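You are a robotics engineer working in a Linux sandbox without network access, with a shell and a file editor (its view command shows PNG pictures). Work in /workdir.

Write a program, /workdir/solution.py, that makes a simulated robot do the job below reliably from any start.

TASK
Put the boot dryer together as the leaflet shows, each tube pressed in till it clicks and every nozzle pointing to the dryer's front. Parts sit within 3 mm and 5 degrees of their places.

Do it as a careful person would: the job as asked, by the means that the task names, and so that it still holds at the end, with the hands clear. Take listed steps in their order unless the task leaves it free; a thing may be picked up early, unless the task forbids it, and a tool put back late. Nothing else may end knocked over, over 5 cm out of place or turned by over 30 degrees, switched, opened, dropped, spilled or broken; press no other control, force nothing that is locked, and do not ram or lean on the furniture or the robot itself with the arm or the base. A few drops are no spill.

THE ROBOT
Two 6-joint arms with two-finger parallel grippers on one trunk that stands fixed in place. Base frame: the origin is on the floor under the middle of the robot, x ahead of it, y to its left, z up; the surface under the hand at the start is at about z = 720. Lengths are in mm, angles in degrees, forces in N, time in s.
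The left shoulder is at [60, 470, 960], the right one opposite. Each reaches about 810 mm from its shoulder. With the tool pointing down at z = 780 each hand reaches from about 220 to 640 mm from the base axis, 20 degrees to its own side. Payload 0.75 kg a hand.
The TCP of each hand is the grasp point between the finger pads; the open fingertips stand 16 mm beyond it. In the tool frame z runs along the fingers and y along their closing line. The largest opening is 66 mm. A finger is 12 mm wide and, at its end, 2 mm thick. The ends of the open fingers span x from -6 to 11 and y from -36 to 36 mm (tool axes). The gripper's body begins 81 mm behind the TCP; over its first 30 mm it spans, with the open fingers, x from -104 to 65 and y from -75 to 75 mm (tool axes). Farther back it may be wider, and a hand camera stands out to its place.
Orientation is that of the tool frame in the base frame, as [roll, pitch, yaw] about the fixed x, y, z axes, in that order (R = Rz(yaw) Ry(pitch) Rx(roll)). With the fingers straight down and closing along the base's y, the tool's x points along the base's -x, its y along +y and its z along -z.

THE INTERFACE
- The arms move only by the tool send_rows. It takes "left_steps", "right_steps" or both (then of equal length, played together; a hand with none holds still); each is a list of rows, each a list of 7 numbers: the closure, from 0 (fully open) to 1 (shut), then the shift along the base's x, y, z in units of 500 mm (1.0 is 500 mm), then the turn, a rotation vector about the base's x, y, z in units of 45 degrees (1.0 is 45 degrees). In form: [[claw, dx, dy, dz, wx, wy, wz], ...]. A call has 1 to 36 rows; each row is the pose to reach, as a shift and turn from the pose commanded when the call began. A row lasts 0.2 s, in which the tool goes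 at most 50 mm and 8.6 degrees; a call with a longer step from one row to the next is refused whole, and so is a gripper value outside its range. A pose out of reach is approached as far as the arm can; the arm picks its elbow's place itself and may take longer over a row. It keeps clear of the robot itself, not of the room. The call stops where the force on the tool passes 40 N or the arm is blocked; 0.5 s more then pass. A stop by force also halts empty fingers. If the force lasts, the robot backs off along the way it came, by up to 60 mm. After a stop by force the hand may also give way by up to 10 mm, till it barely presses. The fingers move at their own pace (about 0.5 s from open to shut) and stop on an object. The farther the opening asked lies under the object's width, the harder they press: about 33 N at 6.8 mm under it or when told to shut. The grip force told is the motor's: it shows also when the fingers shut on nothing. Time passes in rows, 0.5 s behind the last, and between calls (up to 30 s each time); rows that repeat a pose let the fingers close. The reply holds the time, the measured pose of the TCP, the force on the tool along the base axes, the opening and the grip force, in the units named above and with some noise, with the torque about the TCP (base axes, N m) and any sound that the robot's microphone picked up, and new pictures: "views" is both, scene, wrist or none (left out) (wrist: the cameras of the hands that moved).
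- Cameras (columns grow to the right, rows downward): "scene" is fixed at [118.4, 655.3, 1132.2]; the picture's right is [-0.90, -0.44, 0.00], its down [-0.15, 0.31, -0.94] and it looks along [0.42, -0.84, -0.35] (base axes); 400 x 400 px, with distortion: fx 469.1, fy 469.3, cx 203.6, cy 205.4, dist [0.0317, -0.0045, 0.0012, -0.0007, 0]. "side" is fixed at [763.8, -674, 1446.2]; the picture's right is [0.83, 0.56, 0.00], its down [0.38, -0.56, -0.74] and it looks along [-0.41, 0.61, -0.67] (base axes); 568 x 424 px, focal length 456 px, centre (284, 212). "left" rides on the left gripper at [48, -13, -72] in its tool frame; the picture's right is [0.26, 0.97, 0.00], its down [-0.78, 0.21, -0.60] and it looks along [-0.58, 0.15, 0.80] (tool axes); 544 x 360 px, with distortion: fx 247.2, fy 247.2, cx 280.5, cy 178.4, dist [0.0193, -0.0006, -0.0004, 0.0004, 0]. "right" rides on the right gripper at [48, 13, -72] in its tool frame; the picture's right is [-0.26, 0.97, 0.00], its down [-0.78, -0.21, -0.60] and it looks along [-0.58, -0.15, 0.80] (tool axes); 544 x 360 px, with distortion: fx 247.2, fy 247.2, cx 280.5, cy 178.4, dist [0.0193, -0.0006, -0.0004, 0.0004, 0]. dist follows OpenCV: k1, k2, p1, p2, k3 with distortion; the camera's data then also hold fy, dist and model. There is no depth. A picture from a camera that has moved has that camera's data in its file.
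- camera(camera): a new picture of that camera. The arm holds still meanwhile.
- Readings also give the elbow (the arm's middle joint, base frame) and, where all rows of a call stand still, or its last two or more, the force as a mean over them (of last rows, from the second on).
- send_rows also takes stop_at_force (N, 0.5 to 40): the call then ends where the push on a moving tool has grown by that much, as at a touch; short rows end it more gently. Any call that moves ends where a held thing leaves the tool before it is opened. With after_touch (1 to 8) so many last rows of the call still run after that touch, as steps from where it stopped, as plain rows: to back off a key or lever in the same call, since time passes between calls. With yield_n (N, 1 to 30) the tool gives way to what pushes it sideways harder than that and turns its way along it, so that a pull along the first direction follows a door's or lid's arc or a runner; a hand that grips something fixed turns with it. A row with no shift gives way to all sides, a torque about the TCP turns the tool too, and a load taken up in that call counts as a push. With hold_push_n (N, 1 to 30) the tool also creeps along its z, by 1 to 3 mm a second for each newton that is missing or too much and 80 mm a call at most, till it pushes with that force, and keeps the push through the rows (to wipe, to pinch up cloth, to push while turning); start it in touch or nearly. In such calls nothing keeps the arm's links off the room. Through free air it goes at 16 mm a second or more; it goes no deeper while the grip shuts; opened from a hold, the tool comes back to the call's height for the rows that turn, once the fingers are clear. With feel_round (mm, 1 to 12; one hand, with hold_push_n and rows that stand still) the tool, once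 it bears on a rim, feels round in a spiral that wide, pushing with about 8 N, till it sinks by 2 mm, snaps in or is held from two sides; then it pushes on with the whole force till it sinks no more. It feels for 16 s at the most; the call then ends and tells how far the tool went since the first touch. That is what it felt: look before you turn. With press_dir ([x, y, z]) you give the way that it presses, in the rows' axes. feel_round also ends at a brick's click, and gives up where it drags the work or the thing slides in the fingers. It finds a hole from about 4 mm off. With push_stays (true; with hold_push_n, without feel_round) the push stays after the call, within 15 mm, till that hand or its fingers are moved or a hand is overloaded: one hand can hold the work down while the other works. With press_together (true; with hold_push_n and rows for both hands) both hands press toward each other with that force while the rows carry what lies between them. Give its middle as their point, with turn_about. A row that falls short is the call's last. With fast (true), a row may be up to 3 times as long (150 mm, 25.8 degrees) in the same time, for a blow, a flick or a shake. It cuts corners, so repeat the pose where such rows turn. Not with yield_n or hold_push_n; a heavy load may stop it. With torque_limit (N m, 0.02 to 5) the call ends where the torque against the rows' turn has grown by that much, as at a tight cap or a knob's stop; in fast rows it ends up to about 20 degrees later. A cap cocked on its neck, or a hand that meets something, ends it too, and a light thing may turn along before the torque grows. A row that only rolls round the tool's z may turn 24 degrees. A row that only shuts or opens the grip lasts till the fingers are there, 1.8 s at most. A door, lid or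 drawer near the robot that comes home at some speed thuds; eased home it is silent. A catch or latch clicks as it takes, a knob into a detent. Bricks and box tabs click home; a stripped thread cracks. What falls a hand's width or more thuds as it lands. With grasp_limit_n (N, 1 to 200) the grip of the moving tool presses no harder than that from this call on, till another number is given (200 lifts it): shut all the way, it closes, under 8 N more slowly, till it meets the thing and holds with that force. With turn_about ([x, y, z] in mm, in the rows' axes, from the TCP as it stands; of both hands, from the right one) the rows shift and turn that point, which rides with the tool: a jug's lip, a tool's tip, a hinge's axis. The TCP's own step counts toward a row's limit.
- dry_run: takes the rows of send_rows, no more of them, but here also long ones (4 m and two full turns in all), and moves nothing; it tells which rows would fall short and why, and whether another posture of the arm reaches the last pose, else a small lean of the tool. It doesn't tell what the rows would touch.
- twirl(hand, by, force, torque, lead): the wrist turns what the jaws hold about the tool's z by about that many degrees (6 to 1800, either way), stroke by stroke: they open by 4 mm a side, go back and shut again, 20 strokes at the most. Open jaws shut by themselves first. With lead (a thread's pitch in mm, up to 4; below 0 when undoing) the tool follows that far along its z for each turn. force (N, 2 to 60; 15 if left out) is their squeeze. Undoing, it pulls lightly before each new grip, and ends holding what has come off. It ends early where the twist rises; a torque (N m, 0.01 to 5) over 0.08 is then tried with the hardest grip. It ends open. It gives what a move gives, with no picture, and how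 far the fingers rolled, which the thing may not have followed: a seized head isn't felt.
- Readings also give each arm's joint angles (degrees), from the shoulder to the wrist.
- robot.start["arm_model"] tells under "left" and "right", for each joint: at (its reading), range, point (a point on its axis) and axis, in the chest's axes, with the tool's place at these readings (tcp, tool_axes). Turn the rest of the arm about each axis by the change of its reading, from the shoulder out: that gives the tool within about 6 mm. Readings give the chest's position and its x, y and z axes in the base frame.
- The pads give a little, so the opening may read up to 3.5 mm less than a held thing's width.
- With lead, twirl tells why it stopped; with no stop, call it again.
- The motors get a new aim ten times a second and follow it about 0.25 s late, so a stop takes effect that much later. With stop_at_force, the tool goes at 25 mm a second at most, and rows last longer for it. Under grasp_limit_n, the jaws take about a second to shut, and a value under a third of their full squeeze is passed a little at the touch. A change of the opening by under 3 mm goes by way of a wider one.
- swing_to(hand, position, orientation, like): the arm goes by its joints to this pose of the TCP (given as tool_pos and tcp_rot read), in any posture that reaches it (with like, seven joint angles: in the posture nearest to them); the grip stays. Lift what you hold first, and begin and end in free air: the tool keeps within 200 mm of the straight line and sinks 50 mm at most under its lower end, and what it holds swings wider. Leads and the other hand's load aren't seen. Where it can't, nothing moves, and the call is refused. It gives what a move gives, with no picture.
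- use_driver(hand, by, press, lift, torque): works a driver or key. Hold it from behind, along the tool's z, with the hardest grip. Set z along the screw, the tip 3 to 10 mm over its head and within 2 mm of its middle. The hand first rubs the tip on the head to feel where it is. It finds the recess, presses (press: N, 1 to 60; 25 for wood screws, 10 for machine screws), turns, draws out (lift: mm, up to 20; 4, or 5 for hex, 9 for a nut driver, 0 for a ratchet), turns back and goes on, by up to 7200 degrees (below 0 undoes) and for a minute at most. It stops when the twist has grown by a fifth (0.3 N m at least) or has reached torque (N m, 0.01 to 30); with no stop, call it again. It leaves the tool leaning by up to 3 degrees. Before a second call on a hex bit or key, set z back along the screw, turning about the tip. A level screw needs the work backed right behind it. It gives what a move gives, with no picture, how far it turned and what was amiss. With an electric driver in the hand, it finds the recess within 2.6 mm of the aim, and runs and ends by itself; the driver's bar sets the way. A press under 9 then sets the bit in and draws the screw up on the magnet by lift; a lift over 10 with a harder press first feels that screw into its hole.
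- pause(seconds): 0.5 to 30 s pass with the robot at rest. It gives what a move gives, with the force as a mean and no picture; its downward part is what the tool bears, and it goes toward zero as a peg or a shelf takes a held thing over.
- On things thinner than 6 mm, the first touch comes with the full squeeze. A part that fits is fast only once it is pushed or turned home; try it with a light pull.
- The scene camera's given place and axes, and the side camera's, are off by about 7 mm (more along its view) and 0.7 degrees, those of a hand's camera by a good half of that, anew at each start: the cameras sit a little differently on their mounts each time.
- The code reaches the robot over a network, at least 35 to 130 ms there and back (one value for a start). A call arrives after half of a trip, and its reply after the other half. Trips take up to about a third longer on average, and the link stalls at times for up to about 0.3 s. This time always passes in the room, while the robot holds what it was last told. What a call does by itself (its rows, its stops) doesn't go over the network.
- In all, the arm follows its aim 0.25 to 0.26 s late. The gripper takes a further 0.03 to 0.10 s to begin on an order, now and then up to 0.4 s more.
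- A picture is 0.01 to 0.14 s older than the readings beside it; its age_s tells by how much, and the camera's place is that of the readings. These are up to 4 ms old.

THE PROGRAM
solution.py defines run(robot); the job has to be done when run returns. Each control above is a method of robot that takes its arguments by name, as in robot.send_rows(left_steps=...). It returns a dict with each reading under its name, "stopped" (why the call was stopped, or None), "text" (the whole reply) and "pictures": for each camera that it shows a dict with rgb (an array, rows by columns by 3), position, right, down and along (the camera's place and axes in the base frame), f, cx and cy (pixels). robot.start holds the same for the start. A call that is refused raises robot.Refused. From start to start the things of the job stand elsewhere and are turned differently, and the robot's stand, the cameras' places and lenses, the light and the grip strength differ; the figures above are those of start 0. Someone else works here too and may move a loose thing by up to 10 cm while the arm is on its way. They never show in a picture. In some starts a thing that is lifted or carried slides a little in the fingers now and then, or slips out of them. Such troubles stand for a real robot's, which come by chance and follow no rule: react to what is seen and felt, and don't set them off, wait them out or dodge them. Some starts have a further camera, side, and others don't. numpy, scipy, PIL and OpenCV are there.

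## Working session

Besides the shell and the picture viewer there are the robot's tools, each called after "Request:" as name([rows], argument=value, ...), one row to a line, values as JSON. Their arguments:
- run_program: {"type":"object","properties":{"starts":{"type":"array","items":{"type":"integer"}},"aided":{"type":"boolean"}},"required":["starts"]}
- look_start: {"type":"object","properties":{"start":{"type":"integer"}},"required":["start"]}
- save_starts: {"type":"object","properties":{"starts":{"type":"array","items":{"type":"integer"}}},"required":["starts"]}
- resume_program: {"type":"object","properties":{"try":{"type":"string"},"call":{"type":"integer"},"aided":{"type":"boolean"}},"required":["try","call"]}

Start 0 reads:
t: 0.0
left_tool_pos: [340.3, 93.4, 1032.3]
left_tcp_rot: [179.1, -0.6, 179.8]
left_force: [0.4, -0.7, -0.1]
left_ft_torque: [0.02, 0.01, 0.04]
left_grip_width: 66.2
left_gripper_force: 0.0
left_joint angles: [53.4, 23.4, 0.0, 62.6, 0.0, 95.0, 53.1]
left_elbow: [162.7, 333.4, 1213.5]
right_tool_pos: [316.6, -156.3, 1079.7]
right_tcp_rot: [-179.3, -0.5, -179.7]
right_force: [-0.1, -0.6, -0.5]
right_ft_torque: [-0.01, -0.03, -0.05]
right_grip_width: 66.2
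right_gripper_force: 0.2
right_joint angles: [50.7, 9.9, 0.0, 73.6, 0.0, 97.4, 50.4]
right_elbow: [130.7, -383.6, 1246.3]
chest position: [-0.1, 0.0, 959.9]
chest axes: [[1.0, 0.0004, 0.0], [-0.0004, 1.0, 0.0], [0.0, 0.0, 1.0]]
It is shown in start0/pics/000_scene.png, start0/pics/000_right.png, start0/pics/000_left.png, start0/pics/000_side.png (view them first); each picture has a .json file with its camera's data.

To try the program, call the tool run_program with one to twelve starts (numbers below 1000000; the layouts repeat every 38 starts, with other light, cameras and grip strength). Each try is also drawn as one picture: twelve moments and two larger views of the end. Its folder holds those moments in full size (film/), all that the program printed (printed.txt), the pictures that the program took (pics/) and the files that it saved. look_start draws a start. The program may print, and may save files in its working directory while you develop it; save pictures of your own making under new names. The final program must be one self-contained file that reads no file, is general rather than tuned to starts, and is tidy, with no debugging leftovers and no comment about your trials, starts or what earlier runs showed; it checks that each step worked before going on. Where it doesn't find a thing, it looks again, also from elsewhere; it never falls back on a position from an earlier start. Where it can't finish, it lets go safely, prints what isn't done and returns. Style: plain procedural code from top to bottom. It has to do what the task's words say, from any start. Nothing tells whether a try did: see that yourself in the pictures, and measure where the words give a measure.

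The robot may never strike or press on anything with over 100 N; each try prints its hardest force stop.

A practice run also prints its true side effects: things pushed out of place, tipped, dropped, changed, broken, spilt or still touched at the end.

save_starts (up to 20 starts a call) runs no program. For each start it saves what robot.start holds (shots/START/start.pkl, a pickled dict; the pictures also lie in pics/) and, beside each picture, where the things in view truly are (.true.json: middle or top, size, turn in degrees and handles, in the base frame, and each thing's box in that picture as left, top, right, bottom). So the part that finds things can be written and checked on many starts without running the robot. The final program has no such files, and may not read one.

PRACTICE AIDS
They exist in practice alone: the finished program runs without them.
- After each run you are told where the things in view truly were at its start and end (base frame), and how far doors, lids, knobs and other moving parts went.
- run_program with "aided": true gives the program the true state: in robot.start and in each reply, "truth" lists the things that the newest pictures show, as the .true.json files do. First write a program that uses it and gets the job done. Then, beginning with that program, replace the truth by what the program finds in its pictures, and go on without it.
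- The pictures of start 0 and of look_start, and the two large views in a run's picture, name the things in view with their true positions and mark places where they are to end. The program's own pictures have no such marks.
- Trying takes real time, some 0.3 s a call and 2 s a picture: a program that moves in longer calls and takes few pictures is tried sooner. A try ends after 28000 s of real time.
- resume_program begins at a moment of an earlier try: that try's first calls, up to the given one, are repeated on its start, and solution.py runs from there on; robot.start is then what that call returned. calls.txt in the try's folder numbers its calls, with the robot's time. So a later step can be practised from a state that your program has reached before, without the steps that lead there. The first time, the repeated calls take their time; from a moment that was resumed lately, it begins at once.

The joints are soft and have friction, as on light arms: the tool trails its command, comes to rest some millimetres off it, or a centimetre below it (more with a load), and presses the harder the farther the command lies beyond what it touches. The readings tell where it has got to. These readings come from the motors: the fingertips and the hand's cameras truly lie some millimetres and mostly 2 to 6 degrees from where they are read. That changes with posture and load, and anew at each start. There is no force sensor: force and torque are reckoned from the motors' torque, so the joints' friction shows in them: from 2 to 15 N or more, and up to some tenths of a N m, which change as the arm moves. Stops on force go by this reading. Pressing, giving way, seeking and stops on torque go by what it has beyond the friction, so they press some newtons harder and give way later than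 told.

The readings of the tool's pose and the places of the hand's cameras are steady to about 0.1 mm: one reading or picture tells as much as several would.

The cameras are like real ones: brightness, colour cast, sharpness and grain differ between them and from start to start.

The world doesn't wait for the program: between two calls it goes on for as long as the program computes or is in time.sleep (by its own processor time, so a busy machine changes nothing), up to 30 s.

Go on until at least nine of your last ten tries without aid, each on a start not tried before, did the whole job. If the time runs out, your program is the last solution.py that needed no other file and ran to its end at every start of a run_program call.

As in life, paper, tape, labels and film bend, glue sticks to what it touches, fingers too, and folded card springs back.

```bash
cd /workdir; ls -laR . | head -60; cat start0/pics/*.json | head -150
```

```text
.:
total 16
drwxr-xr-x  4 agent agent 4096 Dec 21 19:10 .
drwxr-xr-x 22 root  root  4096 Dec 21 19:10 ..
drwxr-xr-x  2 agent agent 4096 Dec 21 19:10 pics
drwxr-xr-x  3 agent agent 4096 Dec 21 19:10 start0

./pics:
total 8
drwxr-xr-x 2 agent agent 4096 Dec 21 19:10 .
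drwxr-xr-x 4 agent agent 4096 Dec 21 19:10 ..

./start0:
total 12
drwxr-xr-x 3 agent agent 4096 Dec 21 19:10 .
drwxr-xr-x 4 agent agent 4096 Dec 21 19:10 ..
drwxr-xr-x 2 agent agent 4096 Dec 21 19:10 pics

./start0/pics:
total 1140
drwxr-xr-x 2 agent agent   4096 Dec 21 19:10 .
drwxr-xr-x 3 agent agent   4096 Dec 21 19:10 ..
-rw-r--r-- 1 agent agent    274 Jan  1  1970 000_left.json
-rw-r--r-- 1 agent agent 252587 Jan  1  1970 000_left.png
-rw-r--r-- 1 agent agent    278 Jan  1  1970 000_right.json
-rw-r--r-- 1 agent agent 271693 Jan  1  1970 000_right.png
-rw-r--r-- 1 agent agent    276 Jan  1  1970 000_scene.json
-rw-r--r-- 1 agent agent 239648 Jan  1  1970 000_scene.png
-rw-r--r-- 1 agent agent    195 Jan  1  1970 000_side.json
-rw-r--r-- 1 agent agent 370673 Jan  1  1970 000_side.png
{"position": [292.5, 79.4, 1104.8], "right": [-0.2535, 0.9672, 0.0181], "down": [0.7826, 0.1941, 0.5915], "along": [0.5685, 0.1641, -0.8062], "f": 247.2, "cx": 280.5, "cy": 178.4, "fy": 247.2, "dist": [0.0193, -0.0006, -0.0004, 0.0004, 0], "model": "radial", "age_s": 0.039}{"position": [268.1, -143.0, 1153.4], "right": [0.2502, 0.9681, -0.0131], "down": [0.7823, -0.1941, 0.5919], "along": [0.5705, -0.1583, -0.8059], "f": 247.2, "cx": 280.5, "cy": 178.4, "fy": 247.2, "dist": [0.0193, -0.0006, -0.0004, 0.0004, 0], "model": "radial", "age_s": 0.033}{"position": [118.4, 655.3, 1132.2], "right": [-0.8966, -0.4428, 0.0], "down": [-0.1528, 0.3094, -0.9386], "along": [0.4156, -0.8415, -0.3451], "f": 469.1, "cx": 203.6, "cy": 205.4, "fy": 469.3, "dist": [0.0317, -0.0045, 0.0012, -0.0007, 0], "model": "radial", "age_s": 0.055}{"position": [763.8, -674.0, 1446.2], "right": [0.8284, 0.5601, 0.0], "down": [0.3773, -0.5582, -0.739], "along": [-0.4139, 0.6122, -0.6737], "f": 456.0, "cx": 284.0, "cy": 212.0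, "age_s": 0.035}
```

View /workdir/start0/pics/000_scene.png

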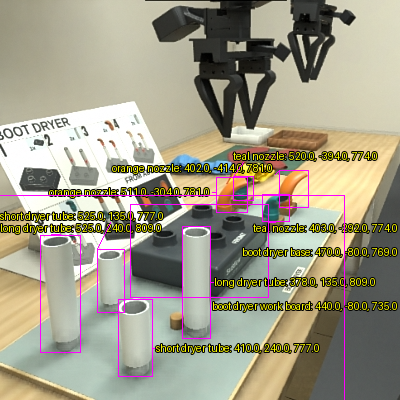

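View /workdir/start0/pics/000_right.png

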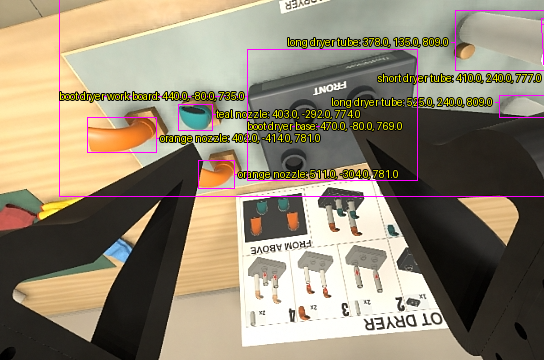

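View /workdir/start0/pics/000_left.png

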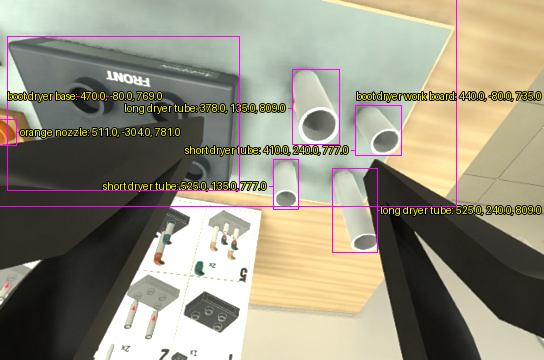

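View /workdir/start0/pics/000_side.png

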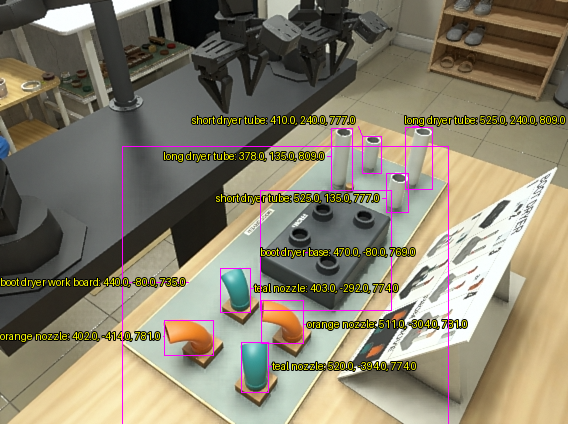

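Request:
save_starts(starts=[0,1,2,3,4,5,6,7,8,9,10,11,12,13,14,15,16,17,18,19])

```text
shots/0: start.pkl, pics/000_scene.true.json, pics/000_right.true.json, pics/000_left.true.json, pics/000_side.true.json
shots/1: start.pkl, pics/000_scene.true.json, pics/000_right.true.json, pics/000_left.true.json, pics/000_side.true.json
shots/2: start.pkl, pics/000_scene.true.json, pics/000_right.true.json, pics/000_left.true.json, pics/000_side.true.json
shots/3: start.pkl, pics/000_scene.true.json, pics/000_right.true.json, pics/000_left.true.json, pics/000_side.true.json
shots/4: start.pkl, pics/000_scene.true.json, pics/000_right.true.json, pics/000_left.true.json, pics/000_side.true.json
shots/5: start.pkl, pics/000_scene.true.json, pics/000_right.true.json, pics/000_left.true.json, pics/000_side.true.json
shots/6: start.pkl, pics/000_scene.true.json, pics/000_right.true.json, pics/000_left.true.json, pics/000_side.true.json
shots/7: start.pkl, pics/000_scene.true.json, pics/000_right.true.json, pics/000_left.true.json, pics/000_side.true.json
shots/8: start.pkl, pics/000_scene.true.json, pics/000_right.true.json, pics/000_left.true.json, pics/000_side.true.json
shots/9: start.pkl, pics/000_scene.true.json, pics/000_right.true.json, pics/000_left.true.json, pics/000_side.true.json
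shots/10: start.pkl, pics/000_scene.true.json, pics/000_right.true.json, pics/000_left.true.json, pics/000_side.true.json
shots/11: start.pkl, pics/000_scene.true.json, pics/000_right.true.json, pics/000_left.true.json, pics/000_side.true.json
shots/12: start.pkl, pics/000_scene.true.json, pics/000_right.true.json, pics/000_left.true.json, pics/000_side.true.json
shots/13: start.pkl, pics/000_scene.true.json, pics/000_right.true.json, pics/000_left.true.json, pics/000_side.true.json
shots/14: start.pkl, pics/000_scene.true.json, pics/000_right.true.json, pics/000_left.true.json, pics/000_side.true.json
shots/15: start.pkl, pics/000_scene.true.json, pics/000_right.true.json, pics/000_left.true.json, pics/000_side.true.json
shots/16: start.pkl, pics/000_scene.true.json, pics/000_right.true.json, pics/000_left.true.json, pics/000_side.true.json
shots/17: start.pkl, pics/000_scene.true.json, pics/000_right.true.json, pics/000_left.true.json, pics/000_side.true.json
shots/18: start.pkl, pics/000_scene.true.json, pics/000_right.true.json, pics/000_left.true.json, pics/000_side.true.json
shots/19: start.pkl, pics/000_scene.true.json, pics/000_right.true.json, pics/000_left.true.json, pics/000_side.true.json
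```

```bash
cd /workdir; nproc; free -g; python3 -V; python3 -c "import cv2,scipy,numpy;print(cv2.__version__,scipy.__version__,numpy.__version__)"; pip list 2>/dev/null
```

```text
2
               total        used        free      shared  buff/cache   available
Mem:               3           0           3           0           0           3
Swap:              0           0           0
Python 3.13.15
4.12.0 1.16.1 2.3.5
```

Request:
save_starts(starts=[20,21,22,23,24,25,26,27,28,29,30,31,32,33,34,35,36,37])

```text
shots/20: start.pkl, pics/000_scene.true.json, pics/000_right.true.json, pics/000_left.true.json, pics/000_side.true.json
shots/21: start.pkl, pics/000_scene.true.json, pics/000_right.true.json, pics/000_left.true.json, pics/000_side.true.json
shots/22: start.pkl, pics/000_scene.true.json, pics/000_right.true.json, pics/000_left.true.json, pics/000_side.true.json
shots/23: start.pkl, pics/000_scene.true.json, pics/000_right.true.json, pics/000_left.true.json, pics/000_side.true.json
shots/24: start.pkl, pics/000_scene.true.json, pics/000_right.true.json, pics/000_left.true.json, pics/000_side.true.json
shots/25: start.pkl, pics/000_scene.true.json, pics/000_right.true.json, pics/000_left.true.json, pics/000_side.true.json
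shots/26: start.pkl, pics/000_scene.true.json, pics/000_right.true.json, pics/000_left.true.json, pics/000_side.true.json
shots/27: start.pkl, pics/000_scene.true.json, pics/000_right.true.json, pics/000_left.true.json, pics/000_side.true.json
shots/28: start.pkl, pics/000_scene.true.json, pics/000_right.true.json, pics/000_left.true.json, pics/000_side.true.json
shots/29: start.pkl, pics/000_scene.true.json, pics/000_right.true.json, pics/000_left.true.json, pics/000_side.true.json
shots/30: start.pkl, pics/000_scene.true.json, pics/000_right.true.json, pics/000_left.true.json, pics/000_side.true.json
shots/31: start.pkl, pics/000_scene.true.json, pics/000_right.true.json, pics/000_left.true.json, pics/000_side.true.json
shots/32: start.pkl, pics/000_scene.true.json, pics/000_right.true.json, pics/000_left.true.json, pics/000_side.true.json
shots/33: start.pkl, pics/000_scene.true.json, pics/000_right.true.json, pics/000_left.true.json, pics/000_side.true.json
shots/34: start.pkl, pics/000_scene.true.json, pics/000_right.true.json, pics/000_left.true.json, pics/000_side.true.json
shots/35: start.pkl, pics/000_scene.true.json, pics/000_right.true.json, pics/000_left.true.json, pics/000_side.true.json
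shots/36: start.pkl, pics/000_scene.true.json, pics/000_right.true.json, pics/000_left.true.json, pics/000_side.true.json
shots/37: start.pkl, pics/000_scene.true.json, pics/000_right.true.json, pics/000_left.true.json, pics/000_side.true.json
```

```bash
cd /workdir; ls -R shots/0; cat shots/0/pics/000_side.true.json; python3 - <<'E'
import pickle,pprint,numpy as np
d=pickle.load(open('shots/0/start.pkl','rb'))
for k,v in d.items():
    if k=='pictures':
        for c,p in v.items():
            print(c,{a:(b if a!='rgb' else b.shape) for a,b in p.items()})
    else: print(k,':');pprint.pprint(v,width=200)
E
```

```text
shots/0:
pics
start.pkl

shots/0/pics:
000_left.json
000_left.png
000_left.true.json
000_right.json
000_right.png
000_right.true.json
000_scene.json
000_scene.png
000_scene.true.json
000_side.json
000_side.png
000_side.true.json
{"time_s": 0.0, "things": [{"name": "orange nozzle", "centre": [511.0, -304.0, 781.0], "size": [42.0, 71.0, 95.0], "yaw": -55.0, "tilt": 0, "foot_top_z": [734.0, 829.0], "box": [261, 300, 303, 343]}, {"name": "orange nozzle", "centre": [402.0, -414.0, 781.0], "size": [42.0, 71.0, 95.0], "yaw": -30.0, "tilt": 0, "foot_top_z": [734.0, 829.0], "box": [164, 320, 213, 355]}, {"name": "teal nozzle", "centre": [520.0, -394.0, 774.0], "size": [42.0, 53.0, 81.0], "yaw": -140.0, "tilt": 0, "foot_top_z": [734.0, 815.0], "box": [241, 342, 268, 392]}, {"name": "teal nozzle", "centre": [403.0, -292.0, 774.0], "size": [42.0, 53.0, 81.0], "yaw": -115.0, "tilt": 0, "foot_top_z": [734.0, 815.0], "box": [220, 268, 250, 312]}, {"name": "long dryer tube", "centre": [525.0, 240.0, 809.0], "size": [37.0, 37.0, 157.0], "yaw": -90.0, "tilt": 0, "foot_top_z": [731.0, 888.0], "box": [405, 127, 432, 189]}, {"name": "long dryer tube", "centre": [378.0, 135.0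, 809.0], "size": [37.0, 37.0, 157.0], "yaw": -122.0, "tilt": 0, "foot_top_z": [731.0, 888.0], "box": [331, 128, 352, 190]}, {"name": "short dryer tube", "centre": [525.0, 135.0, 777.0], "size": [37.0, 37.0, 92.0], "yaw": -90.0, "tilt": 0, "foot_top_z": [731.0, 823.0], "box": [386, 173, 408, 212]}, {"name": "short dryer tube", "centre": [410.0, 240.0, 777.0], "size": [37.0, 37.0, 92.0], "yaw": -90.0, "tilt": 0, "foot_top_z": [731.0, 823.0], "box": [362, 136, 381, 173]}, {"name": "boot dryer base", "centre": [470.0, -80.0, 769.0], "size": [250.0, 170.0, 76.0], "yaw": -90.0, "tilt": 0, "foot_top_z": [731.0, 807.0], "box": [260, 190, 391, 310]}, {"name": "boot dryer work board", "centre": [440.0, -80.0, 735.0], "size": [780.0, 320.0, 31.0], "yaw": -90.0, "tilt": 0, "foot_top_z": [720.0, 751.0], "box": [122, 146, 448, 424]}]}stopped :
None
text :
('t: 0.0\n'
 'left_tool_pos: [340.3, 93.4, 1032.3]\n'
 'left_tcp_rot: [179.1, -0.6, 179.8]\n'
 'left_force: [0.4, -0.7, -0.1]\n'
 'left_ft_torque: [0.02, 0.01, 0.04]\n'
 'left_grip_width: 66.2\n'
 'left_gripper_force: 0.0\n'
 'left_joint angles: [53.4, 23.4, 0.0, 62.6, 0.0, 95.0, 53.1]\n'
 'left_elbow: [162.7, 333.4, 1213.5]\n'
 'right_tool_pos: [316.6, -156.3, 1079.7]\n'
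 'right_tcp_rot: [-179.3, -0.5, -179.7]\n'
 'right_force: [-0.1, -0.6, -0.5]\n'
 'right_ft_torque: [-0.01, -0.03, -0.05]\n'
 'right_grip_width: 66.2\n'
 'right_gripper_force: 0.2\n'
 'right_joint angles: [50.7, 9.9, 0.0, 73.6, 0.0, 97.4, 50.4]\n'
 'right_elbow: [130.7, -383.6, 1246.3]\n'
 'chest position: [-0.1, 0.0, 959.9]\n'
 'chest axes: [[1.0, 0.0004, 0.0], [-0.0004, 1.0, 0.0], [0.0, 0.0, 1.0]]')
t :
0.0
left_tool_pos :
[340.3, 93.4, 1032.3]
left_tcp_rot :
[179.1, -0.6, 179.8]
left_force :
[0.4, -0.7, -0.1]
left_ft_torque :
[0.02, 0.01, 0.04]
left_grip_width :
66.2
left_gripper_force :
0.0
left_joint angles :
[53.4, 23.4, 0.0, 62.6, 0.0, 95.0, 53.1]
left_elbow :
[162.7, 333.4, 1213.5]
right_tool_pos :
[316.6, -156.3, 1079.7]
right_tcp_rot :
[-179.3, -0.5, -179.7]
right_force :
[-0.1, -0.6, -0.5]
right_ft_torque :
[-0.01, -0.03, -0.05]
right_grip_width :
66.2
right_gripper_force :
0.2
right_joint angles :
[50.7, 9.9, 0.0, 73.6, 0.0, 97.4, 50.4]
right_elbow :
[130.7, -383.6, 1246.3]
chest position :
[-0.1, 0.0, 959.9]
chest axes :
[[1.0, 0.0004, 0.0], [-0.0004, 1.0, 0.0], [0.0, 0.0, 1.0]]
scene {'position': array([ 118.4,  655.3, 1132.2]), 'right': array([-0.8966, -0.4428,  0.    ]), 'down': array([-0.1528,  0.3094, -0.9386]), 'along': array([ 0.4156, -0.8415, -0.3451]), 'f': 469.1, 'cx': 203.6, 'cy': 205.4, 'fy': 469.3, 'dist': array([ 0.0317, -0.0045,  0.0012, -0.0007,  0.    ]), 'model': 'radial', 'age_s': 0.055, 'rgb': (400, 400, 3)}
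right {'position': array([ 268.1, -143. , 1153.4]), 'right': array([ 0.2502,  0.9681, -0.0131]), 'down': array([ 0.7823, -0.1941,  0.5919]), 'along': array([ 0.5705, -0.1583, -0.8059]), 'f': 247.2, 'cx': 280.5, 'cy': 178.4, 'fy': 247.2, 'dist': array([ 0.0193, -0.0006, -0.0004,  0.0004,  0.    ]), 'model': 'radial', 'age_s': 0.033, 'rgb': (360, 544, 3)}
left {'position': array([ 292.5,   79.4, 1104.8]), 'right': array([-0.2535,  0.9672,  0.0181]), 'down': array([0.7826, 0.1941, 0.5915]), 'along': array([ 0.5685,  0.1641, -0.8062]), 'f': 247.2, 'cx': 280.5, 'cy': 178.4, 'fy': 247.2, 'dist': array([ 0.0193, -0.0006, -0.0004,  0.0004,  0.    ]), 'model': 'radial', 'age_s': 0.039, 'rgb': (360, 544, 3)}
side {'position': array([ 763.8, -674. , 1446.2]), 'right': array([0.8284, 0.5601, 0.    ]), 'down': array([ 0.3773, -0.5582, -0.739 ]), 'along': array([-0.4139,  0.6122, -0.6737]), 'f': 456.0, 'cx': 284.0, 'cy': 212.0, 'age_s': 0.035, 'rgb': (424, 568, 3)}
arm_model :
{'left': {'at': [53.36, 23.44, 0.0, 62.64, -0.02, 95.0, 53.12],
          'axis': [[0.0, 0.0, -1.0], [0.8024, 0.5967, 0.0], [0.0, 0.0, 0.0], [0.8024, 0.5967, 0.0], [-0.5953, 0.8005, -0.0685], [0.8024, 0.5968, 0.0004], [0.0109, -0.0153, 0.9998]],
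          'point': [[60.0, 470.0, -48.0], [60.0, 470.0, 0.0], [60.0, 470.0, 0.0], [163.8, 330.4, 251.6], [282.9, 170.3, 265.3], [342.4, 90.3, 272.1], [341.3, 91.8, 167.4]],
          'range': [[-175.0, 175.0], [-104.0, 70.0], [0.0, 0.0], [2.0, 178.0], [-175.0, 175.0], [-105.0, 126.0], [-175.0, 175.0]],
          'slides': [False, False, False, False, False, False, False],
          'tcp': [340.3, 93.3, 72.4],
          'tool_axes': [[-0.9999, 0.0033, 0.0101], [0.0035, 0.9999, 0.0152], [-0.0101, 0.0153, -0.9998]]},
 'right': {'at': [50.75, 9.85, 0.0, 73.62, -0.04, 97.4, 50.41],
           'axis': [[0.0, 0.0, 1.0], [-0.7743, 0.6328, 0.0], [0.0, 0.0, 0.0], [-0.7743, 0.6328, 0.0], [0.6287, 0.7693, 0.1137], [-0.7743, 0.6328, -0.0007], [-0.0091, -0.0122, -0.9999]],
           'point': [[60.0, -470.0, -48.0], [60.0, -470.0, 0.0], [60.0, -470.0, 0.0], [129.6, -384.8, 285.4], [255.3, -230.9, 308.1], [318.2, -154.0, 319.5], [317.3, -155.3, 214.8]],
           'range': [[-175.0, 175.0], [-104.0, 70.0], [0.0, 0.0], [2.0, 178.0], [-175.0, 175.0], [-105.0, 126.0], [-175.0, 175.0]],
           'slides': [False, False, False, False, False, False, False],
           'tcp': [316.5, -156.5, 119.8],
           'tool_axes': [[-1.0, -0.0049, 0.0083], [-0.005, 0.9999, -0.0122], [-0.0083, -0.0122, -0.9999]]}}
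```

```bash
cd /workdir; mkdir -p tools v; cat > tools/tab.py <<'E'
import json,glob,pickle,os,numpy as np
for s in range(38):
    d=pickle.load(open(f'shots/{s}/start.pkl','rb'))
    th={}
    for f in glob.glob(f'shots/{s}/pics/*.true.json'):
        for t in json.load(open(f))['things']:
            th[(t['name'],tuple(t['centre']))]=t
    print('---',s,list(d['pictures']),d['left_tool_pos'],d['right_tool_pos'],d['chest position'],d['pictures']['scene']['position'])
    for k in sorted(th):
        t=th[k];print('   ',t['name'],t['centre'],t['size'],t['yaw'],t['tilt'],t['foot_top_z'])
E
python3 tools/tab.py | head -150
```

```text
--- 0 ['scene', 'right', 'left', 'side'] [340.3, 93.4, 1032.3] [316.6, -156.3, 1079.7] [-0.1, 0.0, 959.9] [ 118.4  655.3 1132.2]
    boot dryer base [470.0, -80.0, 769.0] [250.0, 170.0, 76.0] -90.0 0 [731.0, 807.0]
    boot dryer work board [440.0, -80.0, 735.0] [780.0, 320.0, 31.0] -90.0 0 [720.0, 751.0]
    long dryer tube [378.0, 135.0, 809.0] [37.0, 37.0, 157.0] -122.0 0 [731.0, 888.0]
    long dryer tube [525.0, 240.0, 809.0] [37.0, 37.0, 157.0] -90.0 0 [731.0, 888.0]
    orange nozzle [402.0, -414.0, 781.0] [42.0, 71.0, 95.0] -30.0 0 [734.0, 829.0]
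    orange nozzle [511.0, -304.0, 781.0] [42.0, 71.0, 95.0] -55.0 0 [734.0, 829.0]
    short dryer tube [410.0, 240.0, 777.0] [37.0, 37.0, 92.0] -90.0 0 [731.0, 823.0]
    short dryer tube [525.0, 135.0, 777.0] [37.0, 37.0, 92.0] -90.0 0 [731.0, 823.0]
    teal nozzle [403.0, -292.0, 774.0] [42.0, 53.0, 81.0] -115.0 0 [734.0, 815.0]
    teal nozzle [520.0, -394.0, 774.0] [42.0, 53.0, 81.0] -140.0 0 [734.0, 815.0]
--- 1 ['scene', 'right', 'left', 'side'] [433.5, 288.7, 1018.9] [275.8, -85.5, 1056.8] [-0.1, -0.0, 959.9] [ 241.4 -743.2 1078.5]
    boot dryer base [470.0, 70.0, 769.0] [250.0, 170.0, 76.0] -90.0 0 [731.0, 807.0]
    boot dryer work board [440.0, 70.0, 735.0] [780.0, 320.0, 31.0] -90.0 0 [720.0, 751.0]
    long dryer tube [323.0, 201.0, 749.0] [37.0, 37.0, 157.0] -47.0 90 [726.0, 772.0]
    long dryer tube [525.0, 390.0, 809.0] [37.0, 37.0, 157.0] -90.0 0 [731.0, 888.0]
    orange nozzle [402.0, -265.0, 781.0] [42.0, 71.0, 95.0] -30.0 0 [734.0, 829.0]
    orange nozzle [511.0, -155.0, 781.0] [42.0, 71.0, 95.0] -55.0 0 [734.0, 829.0]
    short dryer tube [410.0, 390.0, 777.0] [37.0, 37.0, 92.0] -90.0 0 [731.0, 823.0]
    short dryer tube [525.0, 285.0, 777.0] [37.0, 37.0, 92.0] -90.0 0 [731.0, 823.0]
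    teal nozzle [403.0, -142.0, 774.0] [42.0, 53.0, 81.0] -115.0 0 [734.0, 815.0]
    teal nozzle [520.0, -244.0, 774.0] [42.0, 53.0, 81.0] -140.0 0 [734.0, 815.0]
--- 2 ['scene', 'right', 'left', 'side'] [348.9, 50.9, 1021.1] [342.0, -238.9, 991.7] [0.1, -0.0, 960.1] [ 182.3 -892.8 1109.3]
    boot dryer base [420.0, -80.0, 769.0] [250.0, 170.0, 76.0] -90.0 0 [731.0, 807.0]
    boot dryer work board [390.0, -80.0, 735.0] [780.0, 320.0, 31.0] -90.0 0 [720.0, 751.0]
    leaflet [687.0, -119.0, 853.0] [420.0, 193.0, 265.0] -92.0 0 [720.0, 985.0]
    long dryer tube [360.0, 135.0, 809.0] [37.0, 37.0, 157.0] -90.0 0 [731.0, 888.0]
    long dryer tube [475.0, 240.0, 809.0] [37.0, 37.0, 157.0] -90.0 0 [731.0, 888.0]
    orange nozzle [352.0, -414.0, 781.0] [42.0, 71.0, 95.0] -30.0 0 [734.0, 829.0]
    orange nozzle [461.0, -304.0, 781.0] [42.0, 71.0, 95.0] -55.0 0 [734.0, 829.0]
    short dryer tube [360.0, 240.0, 777.0] [37.0, 37.0, 92.0] -90.0 0 [731.0, 823.0]
    short dryer tube [475.0, 135.0, 777.0] [37.0, 37.0, 92.0] -90.0 0 [731.0, 823.0]
    teal nozzle [353.0, -292.0, 774.0] [42.0, 53.0, 81.0] -115.0 0 [734.0, 815.0]
    teal nozzle [470.0, -394.0, 774.0] [42.0, 53.0, 81.0] -140.0 0 [734.0, 815.0]
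--- 3 ['scene', 'right', 'left', 'side'] [262.6, 120.4, 1083.9] [323.2, -141.6, 1031.6] [-0.0, -0.0, 960.0] [ 133.1 -781.8 1265.9]
    boot dryer base [420.0, -30.0, 769.0] [250.0, 170.0, 76.0] -90.0 0 [731.0, 807.0]
    boot dryer work board [390.0, -30.0, 735.0] [780.0, 320.0, 31.0] -90.0 0 [720.0, 751.0]
    leaflet [674.0, -107.0, 853.0] [420.0, 193.0, 265.0] -93.0 0 [720.0, 985.0]
    long dryer tube [360.0, 185.0, 809.0] [37.0, 37.0, 157.0] -90.0 0 [731.0, 888.0]
    long dryer tube [475.0, 290.0, 809.0] [37.0, 37.0, 157.0] -90.0 0 [731.0, 888.0]
    orange nozzle [352.0, -365.0, 781.0] [42.0, 71.0, 95.0] -30.0 0 [734.0, 829.0]
    orange nozzle [461.0, -255.0, 781.0] [42.0, 71.0, 95.0] -55.0 0 [734.0, 829.0]
    short dryer tube [360.0, 290.0, 777.0] [37.0, 37.0, 92.0] -90.0 0 [731.0, 823.0]
    short dryer tube [475.0, 185.0, 777.0] [37.0, 37.0, 92.0] -90.0 0 [731.0, 823.0]
    teal nozzle [353.0, -242.0, 774.0] [42.0, 53.0, 81.0] -115.0 0 [734.0, 815.0]
    teal nozzle [470.0, -344.0, 774.0] [42.0, 53.0, 81.0] -140.0 0 [734.0, 815.0]
--- 4 ['scene', 'right', 'left', 'side'] [366.6, 200.0, 1032.6] [334.4, -111.4, 1039.5] [-0.1, -0.0, 959.8] [  87.1 -729.  1066.6]
    boot dryer base [470.0, 20.0, 769.0] [250.0, 170.0, 76.0] -90.0 0 [731.0, 807.0]
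    boot dryer work board [440.0, 20.0, 735.0] [780.0, 320.0, 31.0] -90.0 0 [720.0, 751.0]
    long dryer tube [410.0, 235.0, 809.0] [37.0, 37.0, 157.0] -90.0 0 [731.0, 888.0]
    long dryer tube [525.0, 340.0, 809.0] [37.0, 37.0, 157.0] -90.0 0 [731.0, 888.0]
    orange nozzle [402.0, -315.0, 781.0] [42.0, 71.0, 95.0] -30.0 0 [734.0, 829.0]
    orange nozzle [511.0, -205.0, 781.0] [42.0, 71.0, 95.0] -55.0 0 [734.0, 829.0]
    short dryer tube [410.0, 340.0, 777.0] [37.0, 37.0, 92.0] -90.0 0 [731.0, 823.0]
    short dryer tube [525.0, 235.0, 777.0] [37.0, 37.0, 92.0] -90.0 0 [731.0, 823.0]
    teal nozzle [403.0, -192.0, 774.0] [42.0, 53.0, 81.0] -115.0 0 [734.0, 815.0]
    teal nozzle [520.0, -294.0, 774.0] [42.0, 53.0, 81.0] -140.0 0 [734.0, 815.0]
--- 5 ['scene', 'right', 'left', 'side'] [325.7, 136.7, 1018.0] [327.4, -131.3, 1047.1] [-0.0, -0.0, 960.1] [   -3.5 -1023.2  1398.8]
    boot dryer base [370.0, 20.0, 769.0] [250.0, 170.0, 76.0] -90.0 0 [731.0, 807.0]
    boot dryer work board [340.0, 20.0, 735.0] [780.0, 320.0, 31.0] -90.0 0 [720.0, 751.0]
    leaflet [637.0, -4.0, 853.0] [420.0, 193.0, 265.0] -85.0 0 [720.0, 985.0]
    long dryer tube [310.0, 235.0, 809.0] [37.0, 37.0, 157.0] -90.0 0 [731.0, 888.0]
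    long dryer tube [425.0, 340.0, 809.0] [37.0, 37.0, 157.0] -90.0 0 [731.0, 888.0]
    orange nozzle [302.0, -314.0, 781.0] [42.0, 71.0, 95.0] -30.0 0 [734.0, 829.0]
    orange nozzle [411.0, -204.0, 781.0] [42.0, 71.0, 95.0] -55.0 0 [734.0, 829.0]
    short dryer tube [310.0, 340.0, 777.0] [37.0, 37.0, 92.0] -90.0 0 [731.0, 823.0]
    short dryer tube [425.0, 235.0, 777.0] [37.0, 37.0, 92.0] -90.0 0 [731.0, 823.0]
    teal nozzle [303.0, -192.0, 774.0] [42.0, 53.0, 81.0] -115.0 0 [734.0, 815.0]
    teal nozzle [420.0, -294.0, 774.0] [42.0, 53.0, 81.0] -140.0 0 [734.0, 815.0]
--- 6 ['scene', 'right', 'left', 'side'] [337.5, 702.3, 1009.3] [327.7, -129.7, 992.3] [-0.0, -0.0, 959.9] [   1.3 -704.6 1217.1]
    boot dryer base [520.0, -30.0, 769.0] [250.0, 170.0, 76.0] -90.0 0 [731.0, 807.0]
    boot dryer work board [490.0, -30.0, 735.0] [780.0, 320.0, 31.0] -90.0 0 [720.0, 751.0]
    long dryer tube [460.0, 185.0, 809.0] [37.0, 37.0, 157.0] -90.0 0 [731.0, 888.0]
    long dryer tube [575.0, 290.0, 809.0] [37.0, 37.0, 157.0] -90.0 0 [731.0, 888.0]
    orange nozzle [452.0, -365.0, 781.0] [42.0, 71.0, 95.0] -30.0 0 [734.0, 829.0]
    orange nozzle [561.0, -255.0, 781.0] [42.0, 71.0, 95.0] -55.0 0 [734.0, 829.0]
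    short dryer tube [460.0, 290.0, 777.0] [37.0, 37.0, 92.0] -90.0 0 [731.0, 823.0]
    short dryer tube [575.0, 185.0, 777.0] [37.0, 37.0, 92.0] -90.0 0 [731.0, 823.0]
    teal nozzle [453.0, -242.0, 774.0] [42.0, 53.0, 81.0] -115.0 0 [734.0, 815.0]
    teal nozzle [570.0, -344.0, 774.0] [42.0, 53.0, 81.0] -140.0 0 [734.0, 815.0]
--- 7 ['scene', 'right', 'left', 'side'] [325.7, 136.6, 1048.4] [267.3, -108.0, 1061.2] [-0.0, -0.1, 960.0] [  67.6 1060.1 1168.9]
    boot dryer base [470.0, -30.0, 769.0] [250.0, 170.0, 76.0] -90.0 0 [731.0, 807.0]
    boot dryer work board [440.0, -30.0, 735.0] [780.0, 320.0, 31.0] -90.0 0 [720.0, 751.0]
    long dryer tube [410.0, 185.0, 809.0] [37.0, 37.0, 157.0] -90.0 0 [731.0, 888.0]
    long dryer tube [525.0, 290.0, 809.0] [37.0, 37.0, 157.0] -90.0 0 [731.0, 888.0]
    orange nozzle [337.0, -312.0, 749.0] [42.0, 71.0, 95.0] -81.0 65 [696.0, 803.0]
    orange nozzle [511.0, -255.0, 781.0] [42.0, 71.0, 95.0] -55.0 0 [734.0, 829.0]
    short dryer tube [410.0, 290.0, 777.0] [37.0, 37.0, 92.0] -90.0 0 [731.0, 823.0]
    short dryer tube [525.0, 185.0, 777.0] [37.0, 37.0, 92.0] -90.0 0 [731.0, 823.0]
    teal nozzle [403.0, -242.0, 774.0] [42.0, 53.0, 81.0] -115.0 0 [734.0, 815.0]
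    teal nozzle [520.0, -344.0, 774.0] [42.0, 53.0, 81.0] -140.0 0 [734.0, 815.0]
--- 8 ['scene', 'right', 'left', 'side'] [337.3, 104.5, 1036.2] [371.4, -276.9, 1039.4] [-0.0, 0.1, 960.0] [ 208.1  700.1 1154.7]
    boot dryer base [420.0, -80.0, 769.0] [250.0, 170.0, 76.0] -90.0 0 [731.0, 807.0]
    boot dryer work board [390.0, -80.0, 735.0] [780.0, 320.0, 31.0] -90.0 0 [720.0, 751.0]
    leaflet [680.0, -150.0, 853.0] [420.0, 193.0, 265.0] -94.0 0 [720.0, 985.0]
    long dryer tube [360.0, 135.0, 809.0] [37.0, 37.0, 157.0] -90.0 0 [731.0, 888.0]
    long dryer tube [475.0, 240.0, 809.0] [37.0, 37.0, 157.0] -90.0 0 [731.0, 888.0]
    orange nozzle [352.0, -415.0, 781.0] [42.0, 71.0, 95.0] -30.0 0 [734.0, 829.0]
    orange nozzle [461.0, -305.0, 781.0] [42.0, 71.0, 95.0] -55.0 0 [734.0, 829.0]
    short dryer tube [360.0, 240.0, 777.0] [37.0, 37.0, 92.0] -90.0 0 [731.0, 823.0]
    short dryer tube [475.0, 135.0, 777.0] [37.0, 37.0, 92.0] -90.0 0 [731.0, 823.0]
    teal nozzle [353.0, -292.0, 774.0] [42.0, 53.0, 81.0] -115.0 0 [734.0, 815.0]
    teal nozzle [470.0, -394.0, 774.0] [42.0, 53.0, 81.0] -140.0 0 [734.0, 815.0]
--- 9 ['scene', 'right', 'left', 'side'] [327.1, 134.2, 997.5] [316.0, -156.6, 1048.2] [-0.1, 0.1, 959.9] [  22.3 -771.1 1184.9]
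    boot dryer base [420.0, -30.0, 769.0] [250.0, 170.0, 76.0] -90.0 0 [731.0, 807.0]
    boot dryer work board [390.0, -30.0, 735.0] [780.0, 320.0, 31.0] -90.0 0 [720.0, 751.0]
    leaflet [696.0, -99.0, 853.0] [420.0, 193.0, 265.0] -94.0 0 [720.0, 985.0]
    long dryer tube [360.0, 185.0, 809.0] [37.0, 37.0, 157.0] -90.0 0 [731.0, 888.0]
    long dryer tube [475.0, 290.0, 809.0] [37.0, 37.0, 157.0] -90.0 0 [731.0, 888.0]
    orange nozzle [352.0, -365.0, 781.0] [42.0, 71.0, 95.0] -30.0 0 [734.0, 829.0]
    orange nozzle [461.0, -255.0, 781.0] [42.0, 71.0, 95.0] -55.0 0 [734.0, 829.0]
    short dryer tube [360.0, 290.0, 777.0] [37.0, 37.0, 92.0] -90.0 0 [731.0, 823.0]
    short dryer tube [475.0, 185.0, 777.0] [37.0, 37.0, 92.0] -90.0 0 [731.0, 823.0]
    teal nozzle [353.0, -242.0, 774.0] [42.0, 53.0, 81.0] -115.0 0 [734.0, 815.0]
    teal nozzle [470.0, -344.0, 774.0] [42.0, 53.0, 81.0] -140.0 0 [734.0, 815.0]
--- 10 ['scene', 'right', 'left', 'side'] [264.8, 117.1, 1080.9] [326.0, -134.3, 1007.2] [-0.1, -0.0, 960.1] [ 261.  -783.2 1143.2]
    boot dryer base [470.0, 20.0, 769.0] [250.0, 170.0, 76.0] -90.0 0 [731.0, 807.0]
    boot dryer work board [440.0, 20.0, 735.0] [780.0, 320.0, 31.0] -90.0 0 [720.0, 751.0]
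    long dryer tube [410.0, 235.0, 809.0] [37.0, 37.0, 157.0] -90.0 0 [731.0, 888.0]
    long dryer tube [525.0, 340.0, 809.0] [37.0, 37.0, 157.0] -90.0 0 [731.0, 888.0]
    orange nozzle [402.0, -315.0, 781.0] [42.0, 71.0, 95.0] -30.0 0 [734.0, 829.0]
    orange nozzle [511.0, -205.0, 781.0] [42.0, 71.0, 95.0] -55.0 0 [734.0, 829.0]
    short dryer tube [410.0, 340.0, 777.0] [37.0, 37.0, 92.0] -90.0 0 [731.0, 823.0]
    short dryer tube [525.0, 235.0, 777.0] [37.0, 37.0, 92.0] -90.0 0 [731.0, 823.0]
    teal nozzle [403.0, -192.0, 774.0] [42.0, 53.0, 81.0] -115.0 0 [734.0, 815.0]
    teal nozzle [520.0, -294.0, 774.0] [42.0, 53.0, 81.0] -140.0 0 [734.0, 815.0]
--- 11 ['scene', 'right', 'left', 'side'] [376.9, 179.0, 991.5] [326.8, -133.5, 1015.4] [-0.1, 0.1, 960.0] [ 203.6 -795.9 1082.2]
    boot dryer base [420.0, 20.0, 769.0] [250.0, 170.0, 76.0] -90.0 0 [731.0, 807.0]
    boot dryer work board [390.0, 20.0, 735.0] [780.0, 320.0, 31.0] -90.0 0 [720.0, 751.0]
    leaflet [682.0, -15.0, 853.0] [420.0, 193.0, 265.0] -90.0 0 [720.0, 985.0]
    long dryer tube [259.0, 171.0, 749.0] [37.0, 37.0, 157.0] -59.0 90 [726.0, 772.0]
    long dryer tube [475.0, 340.0, 809.0] [37.0, 37.0, 157.0] -90.0 0 [731.0, 888.0]
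    orange nozzle [352.0, -315.0, 781.0] [42.0, 71.0, 95.0] -30.0 0 [734.0, 829.0]
    orange nozzle [461.0, -205.0, 781.0] [42.0, 71.0, 95.0] -55.0 0 [734.0, 829.0]
    short dryer tube [360.0, 340.0, 777.0] [37.0, 37.0, 92.0] -90.0 0 [731.0, 823.0]
    short dryer tube [475.0, 235.0, 777.0] [37.0, 37.0, 92.0] -90.0 0 [731.0, 823.0]
    teal nozzle [353.0, -192.0, 774.0] [42.0, 53.0, 81.0] -115.0 0 [734.0, 815.0]
    teal nozzle [470.0, -294.0, 774.0] [42.0, 53.0, 81.0] -140.0 0 [734.0, 815.0]
--- 12 ['scene', 'right', 'left', 'side'] [276.3, 84.8, 1078.0] [319.7, -149.3, 1045.3] [-0.1, 0.0, 959.8] [ 340.6  770.8 1235.4]
    boot dryer base [420.0, -30.0, 769.0] [250.0, 170.0, 76.0] -90.0 0 [731.0, 807.0]
    boot dryer work board [390.0, -30.0, 735.0] [780.0, 320.0, 31.0] -90.0 0 [720.0, 751.0]
    long dryer tube [360.0, 185.0, 809.0] [37.0, 37.0, 157.0] -90.0 0 [731.0, 888.0]
    long dryer tube [475.0, 290.0, 809.0] [37.0, 37.0, 157.0] -90.0 0 [731.0, 888.0]
    orange nozzle [352.0, -365.0, 781.0] [42.0, 71.0, 95.0] -30.0 0 [734.0, 829.0]
    orange nozzle [461.0, -255.0, 781.0] [42.0, 71.0, 95.0] -55.0 0 [734.0, 829.0]
    short dryer tube [360.0, 290.0, 777.0] [37.0, 37.0, 92.0] -90.0 0 [731.0, 823.0]
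    short dryer tube [475.0, 185.0, 777.0] [37.0, 37.0, 92.0] -90.0 0 [731.0, 823.0]
    teal nozzle [353.0, -242.0, 774.0] [42.0, 53.0, 81.0] -115.0 0 [734.0, 815.0]
    teal nozzle [470.0, -344.0, 774.0] [42.0, 53.0, 81.0] -140.0 0 [734.0, 815.0]
--- 13 ['scene', 'right', 'left', 'side'] [411.4, 235.4, 1006.4] [330.6, -121.9, 1047.0] [0.0, -0.1, 960.2] [ 115.6  729.2 1266.6]Traceback (most recent call last):
  File "/workdir/tools/tab.py", line 10, in <module>
    t=th[k];print('   ',t['name'],t['centre'],t['size'],t['yaw'],t['tilt'],t['foot_top_z'])
            ~~~~~^^^^^^^^^^^^^^^^^^^^^^^^^^^^^^^^^^^^^^^^^^^^^^^^^^^^^^^^^^^^^^^^^^^^^^^^^^
BrokenPipeError: [Errno 32] Broken pipe
```

```bash
cd /workdir; cat > tools/mont.py <<'E'
import pickle,numpy as np,cv2,sys
cam=sys.argv[1]; ss=[int(a) for a in sys.argv[3:]]
ims=[]
for s in ss:
    d=pickle.load(open(f'shots/{s}/start.pkl','rb'))
    if cam not in d['pictures']: continue
    im=d['pictures'][cam]['rgb'][:,:,::-1].copy()
    cv2.putText(im,str(s),(5,20),0,0.7,(0,0,255),2)
    ims.append(im)
n=3 if cam!='scene' else 4
while len(ims)%n: ims.append(ims[0]*0)
cv2.imwrite(sys.argv[2],np.vstack([np.hstack(ims[i:i+n]) for i in range(0,len(ims),n)]))
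E
python3 tools/mont.py side v/side.png 0 1 2 3 4 5 6 7 8; python3 tools/mont.py scene v/scene.png 0 1 2 3 4 5 6 7 8 9 10 11; python3 tools/mont.py right v/right.png 0 1 2 3 4 5 6 7 8
```

```text
(no output)
```

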